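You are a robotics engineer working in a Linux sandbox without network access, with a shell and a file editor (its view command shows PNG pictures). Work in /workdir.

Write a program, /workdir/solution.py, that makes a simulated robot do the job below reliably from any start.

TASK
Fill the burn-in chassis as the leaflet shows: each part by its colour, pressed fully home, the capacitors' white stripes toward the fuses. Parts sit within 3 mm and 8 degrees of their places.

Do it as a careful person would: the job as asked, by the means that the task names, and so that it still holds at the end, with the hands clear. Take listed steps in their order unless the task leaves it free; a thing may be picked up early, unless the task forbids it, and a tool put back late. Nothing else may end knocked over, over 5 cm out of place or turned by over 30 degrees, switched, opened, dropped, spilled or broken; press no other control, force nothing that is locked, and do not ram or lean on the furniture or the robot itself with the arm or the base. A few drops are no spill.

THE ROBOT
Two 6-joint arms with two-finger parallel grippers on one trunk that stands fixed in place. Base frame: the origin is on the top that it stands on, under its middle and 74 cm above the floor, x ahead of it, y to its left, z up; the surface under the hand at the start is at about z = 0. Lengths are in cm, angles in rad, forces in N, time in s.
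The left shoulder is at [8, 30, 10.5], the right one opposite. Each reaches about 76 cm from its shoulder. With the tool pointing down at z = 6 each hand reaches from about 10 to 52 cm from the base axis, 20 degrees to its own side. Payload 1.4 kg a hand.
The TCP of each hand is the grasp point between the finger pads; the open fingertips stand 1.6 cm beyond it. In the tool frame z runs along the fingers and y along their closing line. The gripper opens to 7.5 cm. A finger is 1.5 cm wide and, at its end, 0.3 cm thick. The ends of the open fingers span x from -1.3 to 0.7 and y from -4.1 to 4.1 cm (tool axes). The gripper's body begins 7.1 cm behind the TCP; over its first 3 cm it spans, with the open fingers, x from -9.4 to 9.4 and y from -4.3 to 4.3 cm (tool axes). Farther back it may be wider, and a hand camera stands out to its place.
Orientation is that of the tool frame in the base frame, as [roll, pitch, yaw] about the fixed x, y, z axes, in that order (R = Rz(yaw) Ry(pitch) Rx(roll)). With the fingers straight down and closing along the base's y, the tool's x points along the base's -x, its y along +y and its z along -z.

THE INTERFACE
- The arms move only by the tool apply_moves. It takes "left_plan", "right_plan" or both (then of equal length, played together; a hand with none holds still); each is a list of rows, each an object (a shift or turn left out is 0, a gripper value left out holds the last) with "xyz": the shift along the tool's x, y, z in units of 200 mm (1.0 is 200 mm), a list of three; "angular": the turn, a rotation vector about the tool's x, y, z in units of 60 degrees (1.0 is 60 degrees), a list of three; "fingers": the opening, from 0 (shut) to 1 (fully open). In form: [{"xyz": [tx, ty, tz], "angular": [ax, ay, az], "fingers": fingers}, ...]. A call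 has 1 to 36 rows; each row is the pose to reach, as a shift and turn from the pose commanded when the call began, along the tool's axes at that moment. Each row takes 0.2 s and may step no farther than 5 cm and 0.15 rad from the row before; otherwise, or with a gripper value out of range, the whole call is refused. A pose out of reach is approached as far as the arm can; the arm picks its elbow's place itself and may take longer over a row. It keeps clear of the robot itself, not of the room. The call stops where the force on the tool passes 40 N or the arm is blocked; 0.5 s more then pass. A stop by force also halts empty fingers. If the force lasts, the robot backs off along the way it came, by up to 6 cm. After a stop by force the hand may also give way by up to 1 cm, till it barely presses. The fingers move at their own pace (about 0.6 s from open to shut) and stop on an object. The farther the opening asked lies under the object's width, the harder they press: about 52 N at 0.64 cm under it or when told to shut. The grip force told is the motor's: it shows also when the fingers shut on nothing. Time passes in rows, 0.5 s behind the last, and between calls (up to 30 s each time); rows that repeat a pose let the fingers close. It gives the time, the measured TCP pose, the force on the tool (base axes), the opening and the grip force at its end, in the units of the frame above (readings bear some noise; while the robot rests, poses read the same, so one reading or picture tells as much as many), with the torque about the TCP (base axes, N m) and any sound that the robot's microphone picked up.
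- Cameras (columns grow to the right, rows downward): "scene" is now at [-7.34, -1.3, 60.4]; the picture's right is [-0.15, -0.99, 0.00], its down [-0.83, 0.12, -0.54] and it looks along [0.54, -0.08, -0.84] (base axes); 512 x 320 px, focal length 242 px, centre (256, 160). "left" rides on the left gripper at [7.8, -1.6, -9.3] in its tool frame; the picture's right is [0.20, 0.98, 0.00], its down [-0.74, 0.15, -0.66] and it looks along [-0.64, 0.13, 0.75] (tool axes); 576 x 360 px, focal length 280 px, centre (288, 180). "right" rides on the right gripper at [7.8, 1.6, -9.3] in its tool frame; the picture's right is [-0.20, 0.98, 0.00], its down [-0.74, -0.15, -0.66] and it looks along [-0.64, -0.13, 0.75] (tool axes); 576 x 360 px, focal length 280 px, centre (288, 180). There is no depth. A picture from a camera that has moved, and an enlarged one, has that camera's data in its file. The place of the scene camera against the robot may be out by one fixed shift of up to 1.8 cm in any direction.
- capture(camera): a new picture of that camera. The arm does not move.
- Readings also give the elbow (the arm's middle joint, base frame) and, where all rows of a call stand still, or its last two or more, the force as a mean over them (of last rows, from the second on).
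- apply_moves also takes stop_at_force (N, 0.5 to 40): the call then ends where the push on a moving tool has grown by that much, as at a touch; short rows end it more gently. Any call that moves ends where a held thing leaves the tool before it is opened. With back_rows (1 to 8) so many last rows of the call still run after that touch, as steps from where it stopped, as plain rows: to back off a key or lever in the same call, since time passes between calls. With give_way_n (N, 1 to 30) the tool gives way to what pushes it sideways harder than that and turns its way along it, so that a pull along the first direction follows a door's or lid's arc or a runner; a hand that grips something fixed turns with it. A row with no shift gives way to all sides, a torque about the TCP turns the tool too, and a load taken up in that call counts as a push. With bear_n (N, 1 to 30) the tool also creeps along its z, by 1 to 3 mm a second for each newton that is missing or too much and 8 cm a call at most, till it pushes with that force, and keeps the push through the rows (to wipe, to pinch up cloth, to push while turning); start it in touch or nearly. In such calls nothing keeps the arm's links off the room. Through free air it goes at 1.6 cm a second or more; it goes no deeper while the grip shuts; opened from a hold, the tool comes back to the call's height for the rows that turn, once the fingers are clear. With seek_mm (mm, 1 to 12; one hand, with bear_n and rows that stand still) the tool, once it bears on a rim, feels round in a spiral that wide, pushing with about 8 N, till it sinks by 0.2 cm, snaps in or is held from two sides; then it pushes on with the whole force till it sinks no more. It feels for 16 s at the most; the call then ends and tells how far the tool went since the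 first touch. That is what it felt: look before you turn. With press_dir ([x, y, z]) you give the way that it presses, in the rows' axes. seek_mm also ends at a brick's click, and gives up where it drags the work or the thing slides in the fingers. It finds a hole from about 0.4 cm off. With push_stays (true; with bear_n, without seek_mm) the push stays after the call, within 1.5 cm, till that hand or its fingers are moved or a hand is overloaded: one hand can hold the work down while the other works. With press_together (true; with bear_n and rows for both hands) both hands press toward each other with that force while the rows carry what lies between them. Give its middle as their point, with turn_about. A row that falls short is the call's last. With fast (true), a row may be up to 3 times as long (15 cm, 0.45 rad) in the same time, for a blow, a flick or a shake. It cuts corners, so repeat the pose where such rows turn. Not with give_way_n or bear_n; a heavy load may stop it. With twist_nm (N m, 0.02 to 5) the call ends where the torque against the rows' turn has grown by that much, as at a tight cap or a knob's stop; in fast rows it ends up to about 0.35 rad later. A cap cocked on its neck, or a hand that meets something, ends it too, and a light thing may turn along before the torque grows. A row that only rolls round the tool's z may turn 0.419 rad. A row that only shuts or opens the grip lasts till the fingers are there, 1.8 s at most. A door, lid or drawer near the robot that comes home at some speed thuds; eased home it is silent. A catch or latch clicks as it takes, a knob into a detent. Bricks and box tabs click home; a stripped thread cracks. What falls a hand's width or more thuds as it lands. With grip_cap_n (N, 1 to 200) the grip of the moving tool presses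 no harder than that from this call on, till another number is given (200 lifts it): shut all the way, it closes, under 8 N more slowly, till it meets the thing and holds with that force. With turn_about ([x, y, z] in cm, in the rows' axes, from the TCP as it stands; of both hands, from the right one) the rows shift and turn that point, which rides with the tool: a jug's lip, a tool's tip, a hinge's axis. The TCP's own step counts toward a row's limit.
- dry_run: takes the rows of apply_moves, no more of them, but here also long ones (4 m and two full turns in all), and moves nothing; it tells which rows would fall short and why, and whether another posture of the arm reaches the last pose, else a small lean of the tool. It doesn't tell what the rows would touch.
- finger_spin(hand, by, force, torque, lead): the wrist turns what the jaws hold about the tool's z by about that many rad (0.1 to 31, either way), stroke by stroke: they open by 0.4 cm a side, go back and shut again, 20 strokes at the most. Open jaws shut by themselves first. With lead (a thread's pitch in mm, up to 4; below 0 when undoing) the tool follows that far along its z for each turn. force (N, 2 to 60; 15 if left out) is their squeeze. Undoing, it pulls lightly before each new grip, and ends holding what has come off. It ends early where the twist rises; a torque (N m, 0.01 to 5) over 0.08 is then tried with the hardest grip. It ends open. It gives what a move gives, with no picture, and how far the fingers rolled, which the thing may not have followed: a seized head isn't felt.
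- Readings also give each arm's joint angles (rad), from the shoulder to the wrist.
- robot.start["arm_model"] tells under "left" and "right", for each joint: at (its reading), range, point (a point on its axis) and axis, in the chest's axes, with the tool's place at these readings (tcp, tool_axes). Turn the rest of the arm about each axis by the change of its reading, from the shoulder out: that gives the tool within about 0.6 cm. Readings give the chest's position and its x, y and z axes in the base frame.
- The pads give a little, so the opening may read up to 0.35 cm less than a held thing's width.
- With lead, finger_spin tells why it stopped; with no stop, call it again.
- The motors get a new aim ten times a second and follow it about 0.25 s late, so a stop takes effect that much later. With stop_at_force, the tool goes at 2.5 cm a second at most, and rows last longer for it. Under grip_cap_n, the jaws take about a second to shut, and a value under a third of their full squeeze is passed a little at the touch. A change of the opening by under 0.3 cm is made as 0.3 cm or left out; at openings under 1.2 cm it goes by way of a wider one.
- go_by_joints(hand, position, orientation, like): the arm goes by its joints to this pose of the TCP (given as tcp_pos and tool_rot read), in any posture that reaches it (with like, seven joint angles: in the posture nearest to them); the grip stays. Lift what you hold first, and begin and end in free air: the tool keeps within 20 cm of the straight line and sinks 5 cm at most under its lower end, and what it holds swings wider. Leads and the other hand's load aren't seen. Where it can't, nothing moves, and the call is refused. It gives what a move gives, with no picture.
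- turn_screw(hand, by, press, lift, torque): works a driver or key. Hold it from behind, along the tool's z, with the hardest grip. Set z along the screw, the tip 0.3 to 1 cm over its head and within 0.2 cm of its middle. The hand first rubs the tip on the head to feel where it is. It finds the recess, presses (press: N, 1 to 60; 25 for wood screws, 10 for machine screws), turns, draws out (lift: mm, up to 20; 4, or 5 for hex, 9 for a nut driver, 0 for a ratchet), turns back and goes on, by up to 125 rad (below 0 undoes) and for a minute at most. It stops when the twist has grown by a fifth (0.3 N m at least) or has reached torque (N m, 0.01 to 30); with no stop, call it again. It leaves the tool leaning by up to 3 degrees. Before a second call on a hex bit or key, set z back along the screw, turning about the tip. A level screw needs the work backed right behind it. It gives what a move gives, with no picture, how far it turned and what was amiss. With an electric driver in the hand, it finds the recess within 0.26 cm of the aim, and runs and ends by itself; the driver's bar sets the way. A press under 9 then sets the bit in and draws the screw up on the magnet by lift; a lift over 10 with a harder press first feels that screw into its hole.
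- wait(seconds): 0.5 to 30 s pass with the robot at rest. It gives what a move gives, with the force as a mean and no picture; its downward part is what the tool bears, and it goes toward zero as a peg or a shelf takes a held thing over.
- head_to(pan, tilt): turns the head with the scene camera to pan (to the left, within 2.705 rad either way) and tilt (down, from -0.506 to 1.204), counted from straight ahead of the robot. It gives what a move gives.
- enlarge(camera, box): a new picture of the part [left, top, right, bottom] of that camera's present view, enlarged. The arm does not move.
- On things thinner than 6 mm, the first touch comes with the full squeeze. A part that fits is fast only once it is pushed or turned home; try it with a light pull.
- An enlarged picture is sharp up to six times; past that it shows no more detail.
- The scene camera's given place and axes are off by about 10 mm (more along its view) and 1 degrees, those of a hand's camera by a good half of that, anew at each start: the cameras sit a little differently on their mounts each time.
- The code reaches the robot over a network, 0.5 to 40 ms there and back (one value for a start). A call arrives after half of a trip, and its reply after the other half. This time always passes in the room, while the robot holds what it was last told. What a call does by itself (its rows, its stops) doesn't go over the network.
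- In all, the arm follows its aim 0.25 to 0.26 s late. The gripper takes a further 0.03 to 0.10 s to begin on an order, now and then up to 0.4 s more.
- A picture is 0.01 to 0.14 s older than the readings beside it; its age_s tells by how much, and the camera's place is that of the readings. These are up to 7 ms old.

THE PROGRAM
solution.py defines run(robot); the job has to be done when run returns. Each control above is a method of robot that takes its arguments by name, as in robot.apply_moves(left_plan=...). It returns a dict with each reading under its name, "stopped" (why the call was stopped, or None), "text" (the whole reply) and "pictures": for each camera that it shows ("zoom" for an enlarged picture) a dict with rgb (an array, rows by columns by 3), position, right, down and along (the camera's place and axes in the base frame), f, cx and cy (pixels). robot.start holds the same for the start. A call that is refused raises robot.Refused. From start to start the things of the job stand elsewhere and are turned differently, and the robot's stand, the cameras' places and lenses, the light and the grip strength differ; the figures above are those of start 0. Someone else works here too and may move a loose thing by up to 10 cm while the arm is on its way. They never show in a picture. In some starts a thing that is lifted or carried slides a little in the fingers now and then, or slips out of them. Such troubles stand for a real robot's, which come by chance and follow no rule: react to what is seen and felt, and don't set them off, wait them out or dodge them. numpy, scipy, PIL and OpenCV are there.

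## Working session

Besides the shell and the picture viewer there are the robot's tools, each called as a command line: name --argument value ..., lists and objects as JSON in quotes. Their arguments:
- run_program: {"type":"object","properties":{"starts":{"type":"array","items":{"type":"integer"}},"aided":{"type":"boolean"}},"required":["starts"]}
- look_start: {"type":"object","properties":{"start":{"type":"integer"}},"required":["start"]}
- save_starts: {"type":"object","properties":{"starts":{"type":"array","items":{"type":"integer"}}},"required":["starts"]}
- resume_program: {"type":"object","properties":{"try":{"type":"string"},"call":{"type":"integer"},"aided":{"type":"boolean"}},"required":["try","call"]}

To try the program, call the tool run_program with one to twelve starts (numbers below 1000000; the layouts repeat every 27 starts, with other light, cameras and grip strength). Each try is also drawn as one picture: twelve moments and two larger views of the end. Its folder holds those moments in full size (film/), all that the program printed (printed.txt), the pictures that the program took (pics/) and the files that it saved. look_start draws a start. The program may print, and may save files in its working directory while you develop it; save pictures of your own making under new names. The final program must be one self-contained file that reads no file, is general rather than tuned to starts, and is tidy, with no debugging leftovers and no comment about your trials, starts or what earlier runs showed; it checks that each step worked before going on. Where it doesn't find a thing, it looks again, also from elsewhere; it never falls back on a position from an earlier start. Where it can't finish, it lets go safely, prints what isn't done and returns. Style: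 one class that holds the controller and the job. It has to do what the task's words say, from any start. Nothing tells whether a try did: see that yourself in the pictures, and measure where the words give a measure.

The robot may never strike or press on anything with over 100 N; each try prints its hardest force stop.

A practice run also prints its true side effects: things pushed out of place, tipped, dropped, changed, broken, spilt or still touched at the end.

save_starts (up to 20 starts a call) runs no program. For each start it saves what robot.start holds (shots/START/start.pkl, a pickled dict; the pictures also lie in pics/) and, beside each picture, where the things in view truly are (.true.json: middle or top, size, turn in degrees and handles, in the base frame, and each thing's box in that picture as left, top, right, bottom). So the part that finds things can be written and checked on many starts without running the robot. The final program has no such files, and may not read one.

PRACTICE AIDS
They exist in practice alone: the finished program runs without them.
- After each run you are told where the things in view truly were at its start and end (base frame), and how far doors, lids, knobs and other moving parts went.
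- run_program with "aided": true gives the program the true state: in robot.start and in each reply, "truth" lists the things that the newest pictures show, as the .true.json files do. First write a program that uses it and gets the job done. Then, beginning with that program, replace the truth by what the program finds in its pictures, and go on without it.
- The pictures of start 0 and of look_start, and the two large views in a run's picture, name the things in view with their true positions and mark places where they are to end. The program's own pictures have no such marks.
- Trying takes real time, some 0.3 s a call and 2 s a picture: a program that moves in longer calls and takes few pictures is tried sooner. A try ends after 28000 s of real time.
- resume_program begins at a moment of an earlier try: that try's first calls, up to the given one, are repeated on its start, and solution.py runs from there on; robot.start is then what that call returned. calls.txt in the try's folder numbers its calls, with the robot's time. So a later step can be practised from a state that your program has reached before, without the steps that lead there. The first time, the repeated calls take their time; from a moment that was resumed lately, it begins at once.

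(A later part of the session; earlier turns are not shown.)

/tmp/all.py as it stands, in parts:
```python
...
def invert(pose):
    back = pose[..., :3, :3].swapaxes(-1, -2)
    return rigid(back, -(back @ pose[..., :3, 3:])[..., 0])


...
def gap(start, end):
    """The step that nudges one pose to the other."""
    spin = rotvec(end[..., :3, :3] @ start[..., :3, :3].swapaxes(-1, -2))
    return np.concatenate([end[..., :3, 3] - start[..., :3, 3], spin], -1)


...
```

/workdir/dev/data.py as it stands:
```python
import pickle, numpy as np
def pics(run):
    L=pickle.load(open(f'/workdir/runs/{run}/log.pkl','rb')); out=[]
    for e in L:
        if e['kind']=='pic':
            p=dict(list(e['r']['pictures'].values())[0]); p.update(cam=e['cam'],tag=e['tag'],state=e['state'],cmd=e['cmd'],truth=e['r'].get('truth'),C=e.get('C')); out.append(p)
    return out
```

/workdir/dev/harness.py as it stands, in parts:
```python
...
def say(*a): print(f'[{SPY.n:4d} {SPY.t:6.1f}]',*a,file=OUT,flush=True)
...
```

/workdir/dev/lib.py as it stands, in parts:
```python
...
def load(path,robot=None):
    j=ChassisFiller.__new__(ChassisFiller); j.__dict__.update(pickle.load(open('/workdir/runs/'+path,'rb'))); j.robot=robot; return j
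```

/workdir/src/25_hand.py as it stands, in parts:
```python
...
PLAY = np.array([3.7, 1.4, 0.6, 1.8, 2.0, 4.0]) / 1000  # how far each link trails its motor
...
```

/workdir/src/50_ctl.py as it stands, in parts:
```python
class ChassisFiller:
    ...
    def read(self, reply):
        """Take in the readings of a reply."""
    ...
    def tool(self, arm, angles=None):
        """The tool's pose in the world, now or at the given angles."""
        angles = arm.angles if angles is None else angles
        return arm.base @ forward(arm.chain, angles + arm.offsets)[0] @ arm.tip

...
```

```bash
cd /workdir && cat src/60_plan.py dev/harness.py dev/lib.py dev/r1.py dev/mk.sh dev/t7.py dev/mont.py
```

```text
    # ------------------------------------------------------------ planning

    def seating_costs(self, arm, shape, grips, socket):
        """How hard it is to seat the part with each of the grips."""
        tools = home_pose(socket) @ invert(grips)
        lift = shift((KINDS[shape.name].pin + HOVER + 0.3) * EZ)
        margins = np.minimum(self.solve(arm, tools)[1], self.solve(arm, lift @ tools)[1])
        lean = np.arccos(grips[:, 2, 2].clip(-1, 1))
        costs = np.full(len(grips), NEVER)
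        fine = np.flatnonzero((margins > 0.02) & (lean < 0.85))
        if len(fine):
            grips, tools, bodies = grips[fine], tools[fine], self.room + self.loose_bodies()
            room = finger_room(shape, grips, tools, bodies, opened=0.35)
            bulk = distance(bodies, carry(tools, bulk_points([arm.side]))).min(-1)
            tips = carry(invert(grips), [TIP * EZ, (TIP - 1) * EZ - 0.4 * EX])
            costs[fine] = (0.6 * lean[fine] ** 2 + 0.8 * ramp(margins[fine], 0.15, 0.02) ** 2
                           + 0.8 * ramp(room, 0.6, 0.1) ** 2 + 0.5 * ramp(bulk, 2, 0.7)
                           + ramp(length(tips[..., :2].mean(1)), 0.4, 1.4) + grip_costs(shape, grips)
                           + NEVER * ((room < 0.1) | (bulk < 0.7)))
        return costs

    def meeting_merits(self, arm, grips):
        """How well the arm, with each of the grips, holds the part at each of the meeting poses."""
        merits = np.zeros((len(grips), len(self.meetings)), np.float32)
        for merit, grip in zip(merits, grips):
            tools = self.meetings @ invert(grip)
            angles, margins = self.solve(arm, tools)
            high = carry(tools, OUTPOSTS)[..., 2].min(-1) > 7.5
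            merit[:] = np.where(high, np.minimum(margins, 1.45 - angles[:, 2]).clip(max=0.4), -1)
        return merits

    def passing_costs(self, arm, shape, grips):
        """The cost of passing the part from this arm, at each of the grips, to each grip of the other."""
        table = self.passing_table(shape)
        room = hand_room(shape, grips, table.grips)
        reach = np.zeros(room.shape)
        for i, merits in enumerate(self.meeting_merits(arm, grips)):
            clear, useful = np.flatnonzero(room[i] > 0.15), merits > 0.05
            both = np.minimum(table.merits[self.other(arm).name][clear][:, useful], merits[useful])
            reach[i, clear] = both.max(1, initial=0)
        return (1 + 1.5 * ramp(room, 0.7, 0.15) ** 2 + 0.8 * ramp(reach, 0.3, 0.08) ** 2
                + 0.5 * grip_costs(shape, table.grips) + NEVER * (reach < 0.08))

    def passing_table(self, shape):
        """The grips for passing a kind of part, and what it costs to go from one to the next."""
        if shape.name not in self.tables:
            grips = passing_grips(shape)
            merits = {arm.name: self.meeting_merits(arm, grips) for arm in self.arms}
            table = self.tables[shape.name] = Record(grips=grips, merits=merits)
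            table.costs = {arm.name: self.passing_costs(arm, shape, grips) for arm in self.arms}
        return self.tables[shape.name]

    def direct_costs(self, arm, shape, grips, socket):
        return np.array([self.seating_costs(arm, shape, grips @ twin, socket) for twin in twins(shape)])

    def relay_costs(self, arm, shape, grips, socket):
        """The cost of getting the part home by way of each grip of the other hand."""
        table = self.passing_table(shape)
        left = direct = {each.name: self.direct_costs(each, shape, table.grips, socket).min(0) for each in self.arms}
        for _ in range(2):
            left = {each.name: np.minimum(direct[each.name], (table.costs[each.name] + left[self.other(each).name]).min(1))
                    for each in self.arms}
        return self.passing_costs(arm, shape, grips) + left[self.other(arm).name]

    def pick_options(self, arm, part):
        """The best ways for the arm to take hold of a loose part, with the slack of the open fingers."""
        shape, ground, loose = part.shape, FIXTURES[:2], self.loose_bodies(part)
        walls = self.room[2:] + self.frame(arm)
        grips = pick_grips(shape)
        grips = grips[(part.pose @ invert(grips))[:, 2, 2] < -0.35]
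        tools = part.pose @ invert(grips)
        angles, margins = self.solve(arm, np.array([tools, tools @ shift(-4.5 * EZ), shift(2 * EZ) @ tools]))
        keep = np.flatnonzero(margins.min(0) > 0.03)
        keep = keep[finger_room(shape, grips[keep], tools[keep], ground, 0.4) > -0.03]
        if not len(keep):
            return None
        grips, tools, angles, margins = grips[keep], tools[keep], angles[:, keep], margins.min(0)[keep]
        slacks, costs = np.array([0.3, 0.5, 0.8]), []
        for slack in slacks:
            room = np.minimum(finger_room(shape, grips, tools, walls, slack), slack)
            crowd = finger_room(shape, grips, tools, loose, slack)
            costs.append(1.5 * ramp(room, 0.7, 0) ** 2 + 6 * np.maximum(-room, 0) + NEVER * (room < -0.3)
                         + 2 * ramp(crowd, 0.4, -0.6) ** 2)
        bulk = distance(ground + walls + loose, carry(tools, bulk_points([arm.side]))).min(-1)
        folded = np.minimum(own_room(arm.chain, angles[0]), own_room(arm.chain, angles[1]))
        slacks, costs = slacks[np.argmin(costs, 0)], np.min(costs, 0)
        costs += (grip_costs(shape, grips) + 0.6 * (1 + tools[:, 2, 2]) + 0.5 * ramp(margins, 0.15, 0.03) ** 2
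                  + 0.6 * abs(tools[:, 2, 1]) + 0.5 * ramp(bulk, 2, 0.5) + NEVER * ((bulk < 0.5) | (folded < 0.5)))
        chosen = []
        for i in np.argsort(costs)[:np.sum(costs < NEVER)]:
            if len(chosen) < 36 and all(abs(gap(tools[i], tools[chosen])) @ (1, 1, 0.2, 3, 3, 3) > 0.6):
                chosen.append(i)
        return Record(grips=grips[chosen], slacks=slacks[chosen], costs=costs[chosen]) if chosen else None

    def plan_pick(self, arms, parts, socket, near=None):
        """The cheapest way to get one of the parts into the socket, starting near a pose if given."""
        best = Record(cost=NEVER)
        for arm, part in product(arms, parts):
            options = self.pick_options(arm, part)
            if options is None:
                continue
            tools = part.pose @ invert(options.grips)
            costs = options.costs + 0.7 * part.misses + 0.1 * part.misses * self.rng.normal(size=len(tools))
            if near is not None:
                costs = costs + 0.4 * ramp(length(gap(near, tools)[:, 3:]), 0.1, 0.7)
            onward = self.direct_costs(arm, part.shape, options.grips, socket).min(0)
            if costs.min() + 1 < min(best.cost, (costs + onward).min()):
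                onward = np.minimum(onward, self.relay_costs(arm, part.shape, options.grips, socket).min(1))
            i = np.argmin(costs + onward)
            if costs[i] + onward[i] < best.cost:
                opening = grip_widths(part.shape, options.grips[i]) + 2 * options.slacks[i]
                best = Record(cost=costs[i] + onward[i], arm=arm, part=part, socket=socket, tool=tools[i],
                              grip=options.grips[i], opening=opening, onward=onward[i])
        return best if best.cost < NEVER else None

    def plan_meeting(self, giver, costs):
        """Where the hands meet for the cheapest pass: the giver's angles and the taker's grip."""
        taker, part = self.other(giver), giver.held
        table = self.passing_table(part.shape)
        own = self.meeting_merits(giver, part.pose[None])[0]
        bodies = self.room + self.loose_bodies() + self.frame(giver)
        for i in np.argsort(costs)[:min(np.sum(costs < NEVER), 12)]:
            merits = np.minimum(own, table.merits[taker.name][i])
            meetings = self.meetings[merits > 0.06]
            holding = self.solve(giver, meetings @ invert(part.pose))[0]
            merits = merits[merits > 0.06] - 0.015 * meetings[:, 2, 3] - 0.02 * length(holding - giver.angles)
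            for k in np.argsort(-merits)[:20]:
                tool = meetings[k] @ invert(table.grips[i])
                taking, margins = self.solve(taker, np.array([tool, tool @ shift(-7 * EZ)]))
                if (margins.min() > 0.03
                        and self.headroom(giver, holding[k:k + 1], bodies + self.limbs(taker, taking[0]), 4)[0] > 2
                        and self.headroom(taker, taking, bodies + self.limbs(giver, holding[k]), 4).min() > 2):
                    return holding[k], table.grips[i]
        raise RuntimeError("the hands cannot meet")


# ---- dev harness
import pickle,time,traceback,sys,os,copy
np.set_printoptions(suppress=True,linewidth=220,precision=2)
OUT=open('out.txt','w')
class Spy:
    def __init__(s,r): s._r=r; s.start=r.start; s.Refused=r.Refused; s.n=0; s.log=[]; s.last=r.start; s.t=r.start.get('time_s',0); s.truth=r.start.get('truth')
    def __getattr__(s,k):
        f=getattr(s._r,k)
        def g(**kw):
            r=f(**kw); s.n+=1; s.last=r; s.t=r.get('time_s',s.t); s.truth=r.get('truth') or s.truth
            if r.get('stopped') or 'reach' in r['text'] or 'would' in r['text'] or 'sound' in r['text']: say('  !!',k,r.get('stopped'),[l for l in r['text'].split('\n') if not l.startswith(('left','right','chest','head','time'))or 'row' in l])
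            return r
        return g
SPY=None
def say(*a): print(f'[{SPY.n:4d} {SPY.t:6.1f}]',*a,file=OUT,flush=True)
def make(robot,state=None):
    global SPY
    SPY=Spy(robot)
    if state is None: return ChassisFiller(SPY)
    j=ChassisFiller.__new__(ChassisFiller); j.__dict__.update(pickle.load(open(state,'rb'))); j.robot=SPY; SPY.n=j.__dict__.pop('_n'); return j
def dump(j,name): pickle.dump({k:v for k,v in j.__dict__.items() if k!='robot'}|{'_n':SPY.n},open(name,'wb'))
def guard(j,f):
    try: f()
    except Exception: say(traceback.format_exc()[-900:])
    dump(j,'end.pkl')
import glob,sys,pickle,time
sys.path.insert(0,'/workdir/dev')
open('/tmp/all.py','w').write(''.join(open(_f).read() for _f in sorted(glob.glob('/workdir/src/*.py')))); exec(compile(open('/tmp/all.py').read(),'/tmp/all.py','exec'))
from data import pics
from mont import mont
np.set_printoptions(suppress=True,linewidth=200,precision=2)
def overlay(view,shape,pose,img=None,col=(255,0,255),k=1):
    if img is None: img=cv2.resize((view.rgb[...,::-1]*255).clip(0,255).astype(np.uint8),None,fx=k,fy=k,interpolation=cv2.INTER_CUBIC)
    P,n=outline(view,shape,pose); uv,z=project(view,P)
    if len(uv):
        vis=z<lookup(view.depth,uv[None])[0]+.3
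        for p,v in zip((uv+.5)*k-.5,vis): cv2.circle(img,tuple(int(x) for x in (p*8).round()),6,col if v else (120,120,120),-1,cv2.LINE_AA,3)
    if shape.name!='chassis':
        kd=KINDS[shape.name]
        for x,y,_,_ in kd.pins:
            a=(project(view,carry(pose,[[x,y,kd.half[2]],[x,y,kd.half[2]+kd.pin]]))[0]+.5)*k-.5; cv2.line(img,*[tuple(int(t) for t in (p*8).round()) for p in a],(0,255,0),1,cv2.LINE_AA,3)
    return img
def wire(view,bodies,img,k=1,col=(0,255,255)):
    for b in bodies:
        P=b.points; on=np.abs(P@b.planes[:,:3].T+b.planes[:,3])<2e-3
        for i in range(len(P)):
            for j in range(i):
                if (on[i]&on[j]).sum()>=2:
                    uv,z=project(view,P[[i,j]])
                    if z.min()>1: cv2.line(img,*[tuple(int(t) for t in ((p+.5)*k-.5).round().clip(-9999,9999)) for p in uv],col,1,cv2.LINE_AA)
    return img
def readT(s,h): return rigid(Rotation.from_euler('xyz',s[h+'_tool_rot']).as_matrix(),s[h+'_tcp_pos'])
def bgr(p,k=1): return cv2.resize(p['rgb'][...,::-1].copy(),None,fx=k,fy=k,interpolation=cv2.INTER_CUBIC)
def load(path,robot=None):
    j=ChassisFiller.__new__(ChassisFiller); j.__dict__.update(pickle.load(open('/workdir/runs/'+path,'rb'))); j.robot=robot; return j
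def run(robot):
    j=make(robot); D=[]
    try:
        for arm in j.arms: j.anchor(arm)
        for arm in j.arms: j.park(arm)
        say('parked'); j.find_chassis(); say('chassis',invert(j.stand)[:2,3],j.stand[1,0],j.head.gains)
        j.read_leaflet(); say(j.wanted,j.room[-1].points[:2].ravel())
        j.survey(); T=SPY.truth
        for p in j.loose: say(p.colour,p.shape.name,p.pose[:3,3],p.pose[:3,2],'%.2f'%p.score)
        learn=j.learn
        def spy(arm,cam):
            say('  obs',arm.name,arm.angles,gap(j.tool(arm),cam@invert(arm.mount))*[1,1,1,57,57,57]); learn(arm,cam)
        j.learn=spy
        for arm in j.arms:
            m=arm.mount; j.find_mount(arm); say('mount',gap(m,arm.mount)); j.calibrate(arm); say('gains',arm.gains); j.park(arm)
        del j.learn
        say('errors',j.errors); dump(j,'state.pkl')
        arm=j.arms[1]; P=rigid(about(EZ,.5)@DOWN,(-3,-5,9)); j.travel(arm,j.solve(arm,P)[0]); rng=np.random.default_rng(0)
        def meas(tag,**k):
            f=fit_chassis(mask_off(j.look(arm),j.screens(arm)),rng,.3); D.append(dict(tag=tag,q=arm.q,aim=arm.aim,sense=arm.sense,cam=f and f.camera,**k))
        meas('start')
        for i in range(24):
            step=rng.normal(size=6)*[.006,.008,.012,.015,.015,.04]*(rng.random(6)<.5)-.2*(arm.angles-j.solve(arm,P)[0])*(i%4==0); goal=arm.angles+step
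            j.drive(arm,np.linspace(arm.angles,goal,3)[1:]); meas('move',goal=goal,step=step)
            if i%2: j.play(arm,[arm.q]*2); meas('relax')
            else: j.read(j.robot.wait(seconds=.9)); meas('wait')
        say('done')
    except Exception: say(traceback.format_exc())
    pickle.dump(D,open('d.pkl','wb'))
#!/bin/bash
cd /workdir; if [ -z "$1" ]; then cat src/*.py > solution.py; else cat src/*.py dev/harness.py "$@" > solution.py; fi; python3 -m py_compile solution.py
exec(open('/workdir/dev/lib.py').read())
def gd(g): return 'lean %4.0f close %s at %s'%(np.degrees(np.arctan2(g[0,2],g[2,2])),g[1,:2].round(1),g[[0,2],3].round(1))
for run in sys.argv[1:]:
    j=load(run+'/pre.pkl'); j.loose=pickle.load(open(f'/tmp/loose_{run}.pkl','rb')); j.tables={}
    j.meetings=j.stand@rigid(Rotation.random(3000,random_state=j.rng).as_matrix(),j.rng.uniform(*MEETING_ZONE,(3000,3)))
    for name in KINDS:
        t=time.time(); T=j.passing_table(SHAPES[name]); print(name,len(T.grips),'edges',[(c<NEVER).sum() for c in T.costs.values()],'t %.1f'%(time.time()-t))
        for s in [s for s in SOCKETS if SOCKETS[s][0]==name]:
            t=time.time(); p=j.plan_pick(j.arms,[p for p in j.loose if p.shape.name==name and p.colour==j.wanted[s]],s)
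            if p is None: print(s,'NONE'); continue
            print(s,p.arm.name,p.part.pose[:3,3],'cost %.2f onward %.2f'%(p.cost,p.onward),gd(p.grip),'tilt %.0f'%np.degrees(np.arccos(-p.tool[2,2])),'open %.1f'%p.opening,'t %.1f'%(time.time()-t))
            j.loose=[q for q in j.loose if q is not p.part]; arm=p.arm; part=p.part; part.pose=p.grip
            for k in range(4):
                arm.held=part; d=j.direct_costs(arm,part.shape,part.pose[None],s).min(); c=j.relay_costs(arm,part.shape,part.pose[None],s)[0]
                if d<=c.min(): print('      seat %.2f'%d); break
                try: q,g=j.plan_meeting(arm,c)
                except RuntimeError as e: print('      ',e); break
                print('      pass %.2f'%c.min(),gd(g),'room %.2f'%hand_room(part.shape,part.pose[None],g[None])[0,0],q,(invert(j.stand)@j.tool(arm,q))[:3,3]); arm.held=None; arm=j.other(arm); part.pose=g
            arm.held=None; part.pose=home_pose(s); j.room.append(moved(part.shape.body,part.pose))
import sys,cv2,numpy as np,glob
def mont(fs,cols,w,out='/tmp/a.png',labels=None):
    ims=[]
    for i,f in enumerate(fs):
        im=cv2.imread(f) if isinstance(f,str) else f
        im=cv2.resize(im,(w,w*5//8),interpolation=cv2.INTER_AREA if im.shape[1]>w else cv2.INTER_CUBIC)
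        t=labels[i] if labels else (f.split('/')[-1][:-4] if isinstance(f,str) else str(i))
        cv2.putText(im,t,(3,14),0,.45,(0,0,0),3); cv2.putText(im,t,(3,14),0,.45,(0,255,255),1)
        ims.append(im)
    while len(ims)%cols: ims.append(ims[0]*0)
    cv2.imwrite(out,np.vstack([np.hstack(ims[i:i+cols]) for i in range(0,len(ims),cols)]))
if __name__=='__main__':
    d=sys.argv[1]; cols=int(sys.argv[2]); w=int(sys.argv[3])
    fs=[f for f in sorted(glob.glob(d+'/pics/*.png')) if not f.split('/')[-1].startswith('000')]
    if len(sys.argv)>4: fs=eval('fs['+sys.argv[4]+']') if ':' in sys.argv[4] else [fs[int(i)] for i in sys.argv[4].split(',')]
    mont(fs,cols,w)
```

View /workdir/start0/pics/000_scene.png

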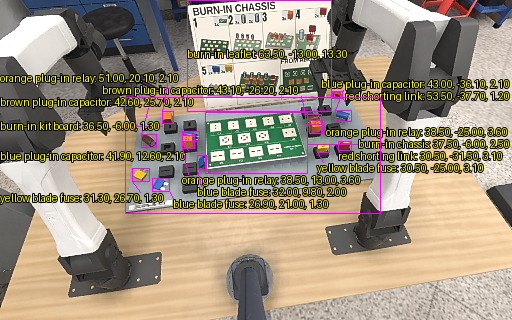

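```bash
cd /workdir && sed -i "s/'%.2f'%p.score/'%.2f'%(p.merit\/p.shape.area)/" dev/r1.py && python3 - <<'E'
s=open('dev/r1.py').read()
s=s.replace("say('  obs',arm.name,arm.angles,","say('  obs',arm.name,arm.angles,'dev %.3f'%abs(arm.q-arm.aim).max(),")
open('dev/r1.py','w').write(s)
E
dev/mk.sh dev/r1.py
```

```text
(no output)
```

run_program --starts '[0,5]' --aided true

```text
start 0: the program ran to its end; ended at 157 s after 173 calls; force stops 0; side effects: none; picture: runs/023_start0/film.png
truly, at the start (base frame, cm): blue plug-in capacitor middle [41.9, 12.6, 2.1], turned 155.0 degrees; brown plug-in capacitor middle [42.6, 25.7, 2.1], turned 135.0 degrees; brown plug-in capacitor middle [43.1, -26.2, 2.1], turned 7.0 degrees; blue plug-in capacitor middle [43.0, -36.1, 2.1], turned 147.0 degrees; orange plug-in relay middle [38.5, 13.0, 3.6], turned -90.0 degrees; orange plug-in relay middle [51.0, 20.1, 2.1], turned -89.0 degrees; orange plug-in relay middle [38.5, -25.0, 3.6], turned -90.0 degrees; red shorting link middle [53.5, -37.7, 1.2], turned 73.0 degrees; red shorting link middle [30.5, -31.5, 3.1], turned -90.0 degrees; yellow blade fuse middle [30.5, -25.0, 3.1], turned -90.0 degrees; blue blade fuse middle [32.0, 9.8, 2.0], turned -179.0 degrees; yellow blade fuse middle [31.3, 26.7, 1.3], turned -123.0 degrees; blue blade fuse middle [26.9, 21.0, 1.3], turned 152.0 degrees; burn-in chassis middle [37.5, -6.0, 2.5], turned -90.0 degrees; burn-in kit board middle [36.5, -6.0, 1.3], turned -90.0 degrees; burn-in leaflet middle [63.5, -13.0, 13.3], turned -90.0 degrees
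truly, at the end (base frame, cm): blue plug-in capacitor middle [41.9, 12.6, 2.1], turned 155.0 degrees; brown plug-in capacitor middle [42.6, 25.7, 2.1], turned 135.0 degrees; brown plug-in capacitor middle [43.1, -26.2, 2.1], turned 7.0 degrees; blue plug-in capacitor middle [43.0, -36.1, 2.1], turned 147.0 degrees; orange plug-in relay middle [38.5, 13.0, 3.6], turned -90.0 degrees; orange plug-in relay middle [51.0, 20.1, 2.1], turned -89.0 degrees; orange plug-in relay middle [38.5, -25.0, 3.6], turned -90.0 degrees; red shorting link middle [53.5, -37.7, 1.2], turned 73.0 degrees; red shorting link middle [30.5, -31.5, 3.1], turned -90.0 degrees; yellow blade fuse middle [30.5, -25.0, 3.1], turned -90.0 degrees; blue blade fuse middle [32.0, 9.8, 2.0], turned -179.0 degrees; yellow blade fuse middle [31.3, 26.7, 1.3], turned -123.0 degrees; blue blade fuse middle [26.9, 21.0, 1.3], turned 152.0 degrees; burn-in chassis middle [37.5, -6.0, 2.5], turned -90.0 degrees; burn-in kit board middle [36.5, -6.0, 1.3], turned -90.0 degrees; burn-in leaflet middle [63.5, -13.0, 13.3], turned -90.0 degrees

start 5: the program ran to its end; ended at 175 s after 175 calls; force stops 0; side effects: none; picture: runs/023_start5/film.png
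truly, at the start (base frame, cm): blue plug-in capacitor middle [50.3, -0.9, 2.1], turned -117.0 degrees; brown plug-in capacitor middle [51.6, 7.0, 2.1], turned -156.0 degrees; brown plug-in capacitor middle [49.9, -35.0, 2.0], turned 170.0 degrees; blue plug-in capacitor middle [41.4, -39.7, 2.0], turned -176.0 degrees; orange plug-in relay middle [38.5, 3.0, 3.6], turned -90.0 degrees; orange plug-in relay middle [38.4, 14.8, 2.1], turned -143.0 degrees; orange plug-in relay middle [38.5, -35.0, 3.6], turned -90.0 degrees; red shorting link middle [46.2, -49.0, 1.4], turned -55.0 degrees; red shorting link middle [34.8, -39.6, 1.4], turned 73.0 degrees; yellow blade fuse middle [30.5, -35.0, 3.1], turned -90.0 degrees; blue blade fuse middle [30.5, 3.0, 3.1], turned -90.0 degrees; yellow blade fuse middle [30.0, 16.8, 1.3], turned -106.0 degrees; blue blade fuse middle [20.0, 3.6, 1.1], turned -145.0 degrees; burn-in chassis middle [37.5, -16.0, 2.5], turned -90.0 degrees; burn-in kit board middle [36.5, -16.0, 1.3], turned -90.0 degrees; burn-in leaflet middle [63.5, -23.0, 13.3], turned -90.0 degrees
truly, at the end (base frame, cm): blue plug-in capacitor middle [50.3, -0.9, 2.1], turned -117.0 degrees; brown plug-in capacitor middle [51.6, 7.0, 2.1], turned -156.0 degrees; brown plug-in capacitor middle [49.9, -35.0, 2.0], turned 170.0 degrees; blue plug-in capacitor middle [41.4, -39.7, 2.0], turned -176.0 degrees; orange plug-in relay middle [38.5, 3.0, 3.6], turned -90.0 degrees; orange plug-in relay middle [38.4, 14.8, 2.1], turned -143.0 degrees; orange plug-in relay middle [38.5, -35.0, 3.6], turned -90.0 degrees; red shorting link middle [46.2, -49.0, 1.4], turned -55.0 degrees; red shorting link middle [34.8, -39.6, 1.4], turned 73.0 degrees; yellow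 blade fuse middle [30.5, -35.0, 3.1], turned -90.0 degrees; blue blade fuse middle [30.5, 3.0, 3.1], turned -90.0 degrees; yellow blade fuse middle [30.0, 16.8, 1.3], turned -106.0 degrees; blue blade fuse middle [20.0, 3.6, 1.1], turned -145.0 degrees; burn-in chassis middle [37.5, -16.0, 2.5], turned -90.0 degrees; burn-in kit board middle [36.5, -16.0, 1.3], turned -90.0 degrees; burn-in leaflet middle [63.5, -23.0, 13.3], turned -90.0 degrees
```

```bash
cd /workdir && cut -c1-200 runs/023_start0/out.txt | grep -v "capacitor \[\|relay \[\|fuse \[\|link \["; cut -c1-200 runs/023_start5/out.txt | grep -v "capacitor \[\|relay \[\|fuse \[\|link \[" | tail -22
cat > dev/t8.py <<'E'
exec(open('/workdir/dev/lib.py').read())
for run in sys.argv[1:]:
    j=load(run+'/state.pkl'); D=pickle.load(open(f'/workdir/runs/{run}/d.pkl','rb')); arm=j.arms[1]
    E={}
    prev=None
    for d in D:
        if d['cam'] is None: prev=None; continue
        T=d['cam']@invert(arm.mount); ang=d['q']-PLAY*d['sense']
        g=gap(j.tool(arm,ang),T)
        E.setdefault('abs',[]).append(g)
        if prev is not None:
            E.setdefault(d['tag']+' moved',[]).append(gap(prev[0],T))
            E.setdefault(d['tag']+' read-resid',[]).append(g-prev[1])
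            if d['tag']=='move': E.setdefault('move miss',[]).append(gap(j.tool(arm,d['goal']),T)-prev[1]); E.setdefault('q miss',[]).append((ang-d['goal'])*[100,100,100,1000/57,1000/57,1000/57])
        prev=(T,g)
    for k,v in E.items(): v=np.array(v)*[10,10,10,57,57,57]; print(run,k,len(v),'mean',v.mean(0),'sd',v.std(0))
E
python3 dev/t8.py 023_start0 023_start5
```

```text
[   4    7.5] parked
[   9    9.7] chassis [36.67 -7.2 ] 0.0038971439995136178 [0.94 1.   1.05]
[  11    9.7] {'K1': 'orange', 'K2': 'orange', 'K3': 'orange', 'J1': 'red', 'J2': 'red', 'C1': 'blue', 'C2': 'brown', 'C3': 'brown', 'C4': 'blue', 'F1': 'yellow', 'F2': 'blue', 'F3': 'yellow', 'F4': '
[  38   23.8] mount [-0.74 -0.23  0.81  0.   -0.   -0.  ]
[  40   26.2]   obs left [-0.98 -0.31  0.33 -0.23 -0.04 -0.15] dev 0.024 [-0.28  0.09 -0.34  2.5   2.5   2.08]
[  42   32.1]   obs left [-0.36  0.16 -0.12 -0.2   0.94 -1.91] dev 0.016 [ 0.02 -0.34  0.31 -0.12  1.85 -0.6 ]
[  44   35.2]   obs left [-0.41 -0.86  1.23 -1.47  0.73 -1.92] dev 0.020 [-0.    0.11 -0.04 -0.4  -0.06 -0.15]
[  46   37.7]   obs left [-0.56 -0.26  0.6  -0.94  0.74 -1.52] dev 0.027 [-0.07  0.01 -0.04  0.19 -0.43 -0.2 ]
[  48   40.4]   obs left [-0.82 -0.07 -0.05 -0.24  0.18 -1.74] dev 0.028 [-0.12  0.01  0.05  0.37 -0.04  0.03]
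[  51   48.0]   obs left [-0.89  0.23 -0.37  0.03 -0.19  1.81] dev 0.017 [-0.07  0.09  0.06  0.13 -0.14 -0.14]
[  53   51.7]   obs left [-0.86 -0.47  0.83 -1.08 -0.22  1.93] dev 0.018 [ 0.    0.03 -0.01  0.04 -0.17 -0.24]
[  53   51.7] gains [0.92 1.   1.07]
[  59   67.4] mount [-0.03 -0.02 -0.02  0.   -0.   -0.  ]
[  61   70.0]   obs right [ 0.84 -0.53  0.65 -0.36  0.33 -0.51] dev 0.021 [-2.03  0.   -0.05  1.72  0.02  0.33]
[  64   77.2]   obs right [-0.18 -0.07  0.39 -0.08 -1.11  1.34] dev 0.021 [ 0.11 -1.35 -0.07 -0.26 -1.63 -1.03]
[  66   80.4]   obs right [ 0.31 -0.73  1.1  -1.04 -0.55  1.9 ] dev 0.021 [-0.2  -0.03 -0.06 -0.12  0.19 -0.2 ]
[  68   83.5]   obs right [ 0.79 -0.01 -0.12 -0.01  0.03  1.93] dev 0.019 [-0.21 -0.07 -0.06 -0.05  0.12 -0.07]
[  70   86.2]   obs right [ 0.34 -0.24  0.17 -0.1  -0.54  1.46] dev 0.019 [ 0.2  -0.08  0.06  0.01  0.17 -0.06]
[  72   88.8]   obs right [ 0.59 -0.8   0.71 -0.44 -0.23  1.5 ] dev 0.016 [-0.04 -0.03  0.02 -0.05  0.02 -0.21]
[  74   91.6]   obs right [ 0.09 -0.47  0.73 -0.39 -0.77  0.59] dev 0.020 [-0.04  0.01 -0.05 -0.01 -0.11  0.13]
[  74   91.6] gains [0.96 1.   1.04]
[  75   95.8] errors [-0.18 -1.01  0.   -0.09 -0.34 -0.97  0.86  0.57  0.58  1.38  0.63 -1.09  0.75  0.46  0.41 -0.25 -0.97 -0.31 -0.57 -0.06 -0.79 -0.47 -0.16 -0.35  0.5   0.53 -0.31 -0.53 -1.15 -0.3
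 -0.34 -0.12 -1.03  0.32 -1.14 -0.07]
[ 173  157.4] done
[  11    9.5] {'K1': 'orange', 'K2': 'orange', 'K3': 'orange', 'J1': 'red', 'J2': 'red', 'C1': 'blue', 'C2': 'brown', 'C3': 'brown', 'C4': 'blue', 'F1': 'yellow', 'F2': 'blue', 'F3': 'yellow', 'F4': '
[  39   24.2] mount [-0.18 -0.43  0.5   0.01  0.   -0.  ]
[  41   27.2]   obs left [-0.81 -0.   -0.1  -0.15  0.16  0.93] dev 0.019 [-0.26  0.37  0.27  0.13 -2.01  3.44]
[  43   33.3]   obs left [-0.67 -0.48  0.7  -0.95  0.78 -1.36] dev 0.016 [ 0.06  0.4   0.11  0.45  1.19 -0.25]
[  45   36.2]   obs left [-0.58  0.22 -0.52 -0.05  0.78 -1.69] dev 0.019 [ 0.25  0.16 -0.13 -0.5   0.65  0.2 ]
[  47   39.2]   obs left [-1.05 -0.   -0.07 -0.5   0.1  -1.78] dev 0.021 [-0.34 -0.11 -0.15  0.14 -0.34 -0.24]
[  50   46.0]   obs left [-1.28 -0.38  0.75 -0.85 -0.75  0.99] dev 0.023 [ 0.24  0.1  -0.21 -0.09  0.07 -0.28]
[  52   49.1]   obs left [-1.25  0.37 -0.21 -0.49 -0.9   1.76] dev 0.034 [ 0.21  0.03  0.03  0.2   0.21 -0.03]
[  54   52.2]   obs left [-0.88 -0.3   0.53 -0.82 -0.03  1.9 ] dev 0.020 [-0.08  0.01  0.07  0.02 -0.36 -0.01]
[  54   52.2] gains [0.94 1.   1.05]
[  60   69.4] mount [ 0.11  0.53  0.66 -0.01  0.    0.  ]
[  62   72.2]   obs right [ 0.27 -0.29  0.4  -0.1  -0.12  0.01] dev 0.022 [ 1.47 -0.17  0.01 -1.37  2.33  1.79]
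[  64   77.6]   obs right [-0.25 -1.3   1.4  -0.95 -0.77  1.52] dev 0.025 [ 0.14  0.32 -0.9   0.47  0.06 -0.24]
[  67   89.4]   obs right [ 1.24 -0.97  1.32 -0.4   1.17 -1.25] dev 0.025 [-0.32 -0.07 -0.07 -1.75  0.3   0.05]
[  69   92.6]   obs right [ 0.91 -0.15  0.47 -0.09  0.86 -1.86] dev 0.018 [ 0.14  0.22  0.02 -0.   -0.13  0.2 ]
[  71   96.8]   obs right [ 0.19 -1.07  1.05 -0.55 -0.05 -1.71] dev 0.018 [-0.25  0.08  0.02 -0.16 -0.02 -0.22]
[  74  105.2]   obs right [-0.53 -0.41  0.76 -0.01 -1.06  0.58] dev 0.022 [ 0.23  0.03  0.06 -0.06  0.1   0.17]
[  76  109.3]   obs right [ 0.44 -0.79  0.88 -0.66 -0.06  1.91] dev 0.019 [-0.13 -0.02  0.01  0.01  0.07 -0.01]
[  76  109.3] gains [0.94 1.   1.04]
[  77  113.6] errors [ 0.4   0.71  0.02 -0.08 -0.2   1.54 -0.75  0.77 -0.26 -0.9  -0.8  -1.09 -0.92  0.05  0.93 -0.18 -0.48  0.67 -0.36  0.15 -1.01 -1.07  0.08 -0.41 -0.71  0.16  0.33  1.4   0.4  -0.5
 -0.55  0.15 -1.53 -0.35  0.32 -0.23]
[ 175  175.1] done
023_start0 abs 49 mean [ 0.59  0.49  0.13 -0.01 -0.07 -0.12] sd [0.51 0.51 0.32 0.09 0.07 0.23]
023_start0 move moved 24 mean [ 0.49 -0.08 -0.61 -0.02 -0.   -0.27] sd [3.58 2.09 2.99 0.57 0.82 1.43]
023_start0 move read-resid 24 mean [ 0.09 -0.06 -0.04  0.01 -0.02 -0.  ] sd [0.54 0.64 0.3  0.07 0.08 0.24]
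023_start0 move miss 24 mean [-0.27 -0.45 -0.58 -0.07  0.11  0.03] sd [1.26 1.14 1.21 0.21 0.26 0.25]
023_start0 q miss 24 mean [-0.31  0.54  1.83  0.13 -0.06 -0.81] sd [1.37 2.8  4.71 5.08 1.79 2.79]
023_start0 wait moved 12 mean [-0.08 -0.   -0.01  0.    0.02 -0.02] sd [0.23 0.15 0.25 0.04 0.06 0.08]
023_start0 wait read-resid 12 mean [-0.03 -0.01  0.02  0.    0.02 -0.02] sd [0.07 0.07 0.04 0.03 0.02 0.03]
023_start0 relax moved 12 mean [ 0.02  0.01  0.07  0.01 -0.   -0.02] sd [0.31 0.12 0.22 0.03 0.05 0.06]
023_start0 relax read-resid 12 mean [ 0.04 -0.06  0.04 -0.02  0.02 -0.02] sd [0.53 0.42 0.3  0.08 0.09 0.12]
023_start5 abs 49 mean [ 0.23 -0.1   0.29  0.07 -0.02  0.1 ] sd [0.35 0.43 0.26 0.07 0.07 0.25]
023_start5 move moved 24 mean [ 0.5   0.15 -0.41 -0.05 -0.03 -0.33] sd [3.82 1.8  2.82 0.5  0.93 1.44]
023_start5 move read-resid 24 mean [-0.01 -0.02  0.03 -0.01 -0.03 -0.01] sd [0.35 0.41 0.3  0.07 0.07 0.28]
023_start5 move miss 24 mean [-0.38 -0.04 -0.58 -0.1   0.14 -0.03] sd [1.48 0.98 0.92 0.18 0.38 0.32]
023_start5 q miss 24 mean [0.51 1.99 0.55 0.69 0.47 0.88] sd [2.98 2.26 4.26 5.46 1.74 1.79]
023_start5 wait moved 12 mean [ 0.03  0.04 -0.    0.01 -0.01 -0.01] sd [0.15 0.13 0.26 0.05 0.05 0.06]
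023_start5 wait read-resid 12 mean [-0.01 -0.01 -0.02 -0.    0.04 -0.02] sd [0.08 0.03 0.1  0.05 0.03 0.04]
023_start5 relax moved 12 mean [ 0.03  0.03  0.02  0.   -0.01 -0.02] sd [0.11 0.1  0.07 0.03 0.02 0.04]
023_start5 relax read-resid 12 mean [ 0.11 -0.13 -0.05  0.02  0.01 -0.04] sd [0.41 0.39 0.3  0.06 0.09 0.12]
```

```bash
cd /workdir && ls runs/023_start0/pics | head -8; python3 - <<'E'
import cv2,glob
fs=sorted(glob.glob('/workdir/runs/023_start0/pics/*zoom*.png'))
print(fs[:4])
im=cv2.imread(fs[1]); cv2.imwrite('/tmp/a.png',cv2.resize(im,None,fx=2,fy=2,interpolation=cv2.INTER_CUBIC))
E
```

```text
000_left.json
000_left.png
000_right.json
000_right.png
000_scene.json
000_scene.png
007_scene.json
007_scene.png
['/workdir/runs/023_start0/pics/010_zoom.png', '/workdir/runs/023_start0/pics/011_zoom.png', '/workdir/runs/023_start0/pics/012_zoom.png', '/workdir/runs/023_start0/pics/013_zoom.png']
```

```bash
cd /workdir && python3 - <<'E'
import cv2,glob
fs=sorted(glob.glob('/workdir/runs/023_start0/pics/*zoom*.png'))
im=cv2.imread(fs[1]); cv2.imwrite('/tmp/a.png',cv2.resize(im,None,fx=2,fy=2,interpolation=cv2.INTER_CUBIC)); print(fs[1],im.shape)
E
```

```text
/workdir/runs/023_start0/pics/011_zoom.png (320, 512, 3)
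```

View /tmp/a.png

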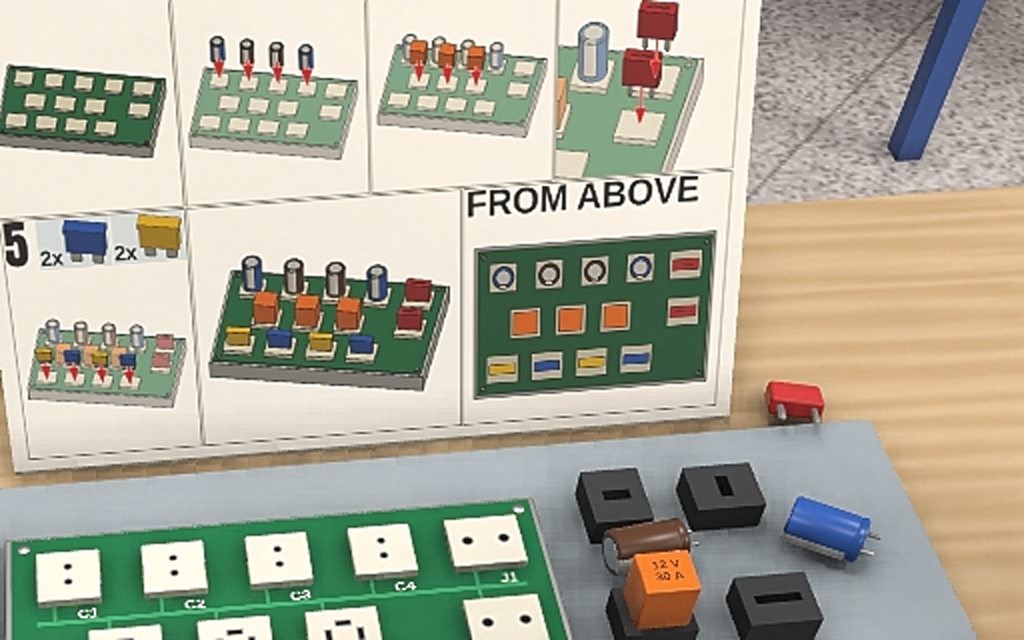

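```bash
cd /workdir && cat > dev/t9.py <<'E'
exec(open('/workdir/dev/lib.py').read())
R=[];M=[]
for run in ('023_start0','023_start5'):
    j=load(run+'/state.pkl'); D=pickle.load(open(f'/workdir/runs/{run}/d.pkl','rb')); arm=j.arms[1]
    for i in range(1,len(D)):
        a,b=D[i-1],D[i]
        if b['tag']=='relax': R.append(np.r_[(b['q']-a['q'])*a['sense'],(a['aim']-a['q'])*a['sense']])
        if b['tag']=='move':
            mv=abs(b['step'])>.001
            got=(b['q']-PLAY*b['sense']-b['goal'])*b['sense']
            M.append(np.r_[np.where(mv,got,np.nan),np.where(~mv,(b['q']-a['q']),np.nan),a['tag']=='relax'])
R=np.array(R)*1e3; print('relax dq',R[:,:6].mean(0),R[:,:6].std(0),'lag',R[:,6:].mean(0))
M=np.array(M)
for k in (0,1):
    m=M[M[:,12]==k]*1e3; print(k,'overshoot',np.nanmean(m[:,:6],0),np.nanstd(m[:,:6],0),'still joints',np.nanstd(m[:,6:12],0))
E
python3 dev/t9.py; sed -n 1,60p dev/e13.py | cut -c1-200
```

```text
relax dq [-1.11 -0.86 -0.49 -0.59 -0.68 -0.36] [1.06 0.88 1.16 1.18 1.01 0.91] lag [ 4.27 14.01 10.52  5.55  7.29  8.19]
0 overshoot [-0.06  1.03 -0.06  3.9  -0.08  0.93] [3.05 3.23 4.54 3.09 1.88 2.33] still joints [2.31 2.58 1.07 4.8  1.52 1.22]
1 overshoot [-0.56 -1.3   5.56  5.31  0.98  2.34] [2.13 2.95 5.8  4.75 2.63 2.58] still joints [1.31 0.78 1.32 0.79 1.03 0.97]
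def job(b):
    st=pickle.load(open('/workdir/runs/010_start0/state.pkl','rb')); b.__dict__.update({k:st[k] for k in('cal','obs','M','org')})
    b.last=b.r.wait(seconds=.5); b.sync('right'); b.sync('left'); b.head(0,1.1); sc=b.cap('scene')
    def tr(name,P):
        c,y,t=b.truth(name,np.array(P),b.log[-1]['r']); return np.array(c),y,t
    def snap(h,tag):
        p=b.cap(h,tag); b.zat(h,p,(b.T(h)@[0,0,1.5,1])[:3],2.,tag)
    h='left'; pd=-33; d=np.array([np.cos(np.radians(pd)),np.sin(np.radians(pd)),0]); P=np.array([31.3,26.7,1.3])
    g=P-d*(1.7-1.3); R=down(np.radians(pd)); G=pose(R,np.r_[g[:2],.98+1.6])
    b.travel(h,b.lean(h,g+[-2,0,9],np.radians(pd),.1),4.6/7.5); b.travel(h,G@pose(None,[0,0,-4])); snap(h,'pre'); b.say(tr('yellow',P))
    b.glide(h,G); b.say('at',b.err(h,G)); b.grip(h,0,grip_cap_n=200); b.last=b.r.wait(seconds=.5)
    b.glide(h,pose(None,[0,0,7])@G); snap(h,'held'); c,y,t=tr('yellow',P); b.say(c,y,t,(inv(b.tool(h))@np.r_[c,1])[:3])
    GA=pose(np.array([[0,0,-1],[0,1,0],[1,0,0.]]).T,[-1.25,0,1.3])
    rng=np.random.default_rng(0); best=(-1,)
    for i in range(400):
        sg=rng.choice([-1,1]); GB=pose(np.array([[0,-sg,0],[sg,0,0],[0,0,1.]]).T,[0,-.3*sg,-.2])
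        X=pose(rv([0,0,rng.uniform(1.0,2.6)])@rv([0,rng.uniform(1.57,2.5),0])@rv([0,0,rng.uniform(-.6,.6)]),[rng.uniform(18,30),rng.uniform(-8,8),16])
        qa,ea=b.solve('left',X@GA)
        if ea>.01: continue
        qb,eb=b.solve('right',X@GB)
        if eb>.01: continue
        m=min(np.minimum(q-b.k[hh].rng[:,0],b.k[hh].rng[:,1]-q).min() for q,hh in((qa,'left'),(qb,'right')))
        if m>best[0]: best=(m,X,GB,qa,qb)
    m,X,GB,qa,qb=best; b.say(m,X,qa,qb)
    b.sync('left',X@GA); b.travel('left',X@GA)
    X=b.tool('left')@inv(GA)
    b.sync('right',X@GB@pose(None,[0,0,-8])); b.grip('right',2.6/7.5)
    for dz in(4,2.5,1.5,.7,0):
        T=X@GB@pose(None,[0,0,-dz]); r=b.glide('right',T,step=.7); b.say(dz,b.err('right',T),b.F('right'),b.F('left'),r['text'][:150].replace('\n',' | ')); snap('right',f'app{dz}'); c,y,t=tr('yellow',
    b.zat('scene',sc,X[:3,3],3); snap('left','both')
    r=b.grip('right',0); b.last=b.r.wait(seconds=.5); b.say(r['text'])
    r=b.grip('left',4.6/7.5); b.say(r['text'][:200]); snap('right','taken')
    r=b.glide('left',b.tool('left')@pose(None,[0,0,-6])); b.say(r['text'][:200])
    snap('right','taken2'); c,y,t=tr('yellow',P); b.say('  in B',(inv(b.tool('right'))@np.r_[c,1])[:3],y,t,b.last['right_width'])
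    b.sync('left',pose(down(0,.1),[28,32,14]))
    T=pose(down(np.pi/2),[32.2,-11.4,8]); b.sync('right',T); b.glide('right',T); snap('right','hover'); c,y,t=tr('yellow',P); b.say('  in B',(inv(b.tool('right'))@np.r_[c,1])[:3],y,t)
```

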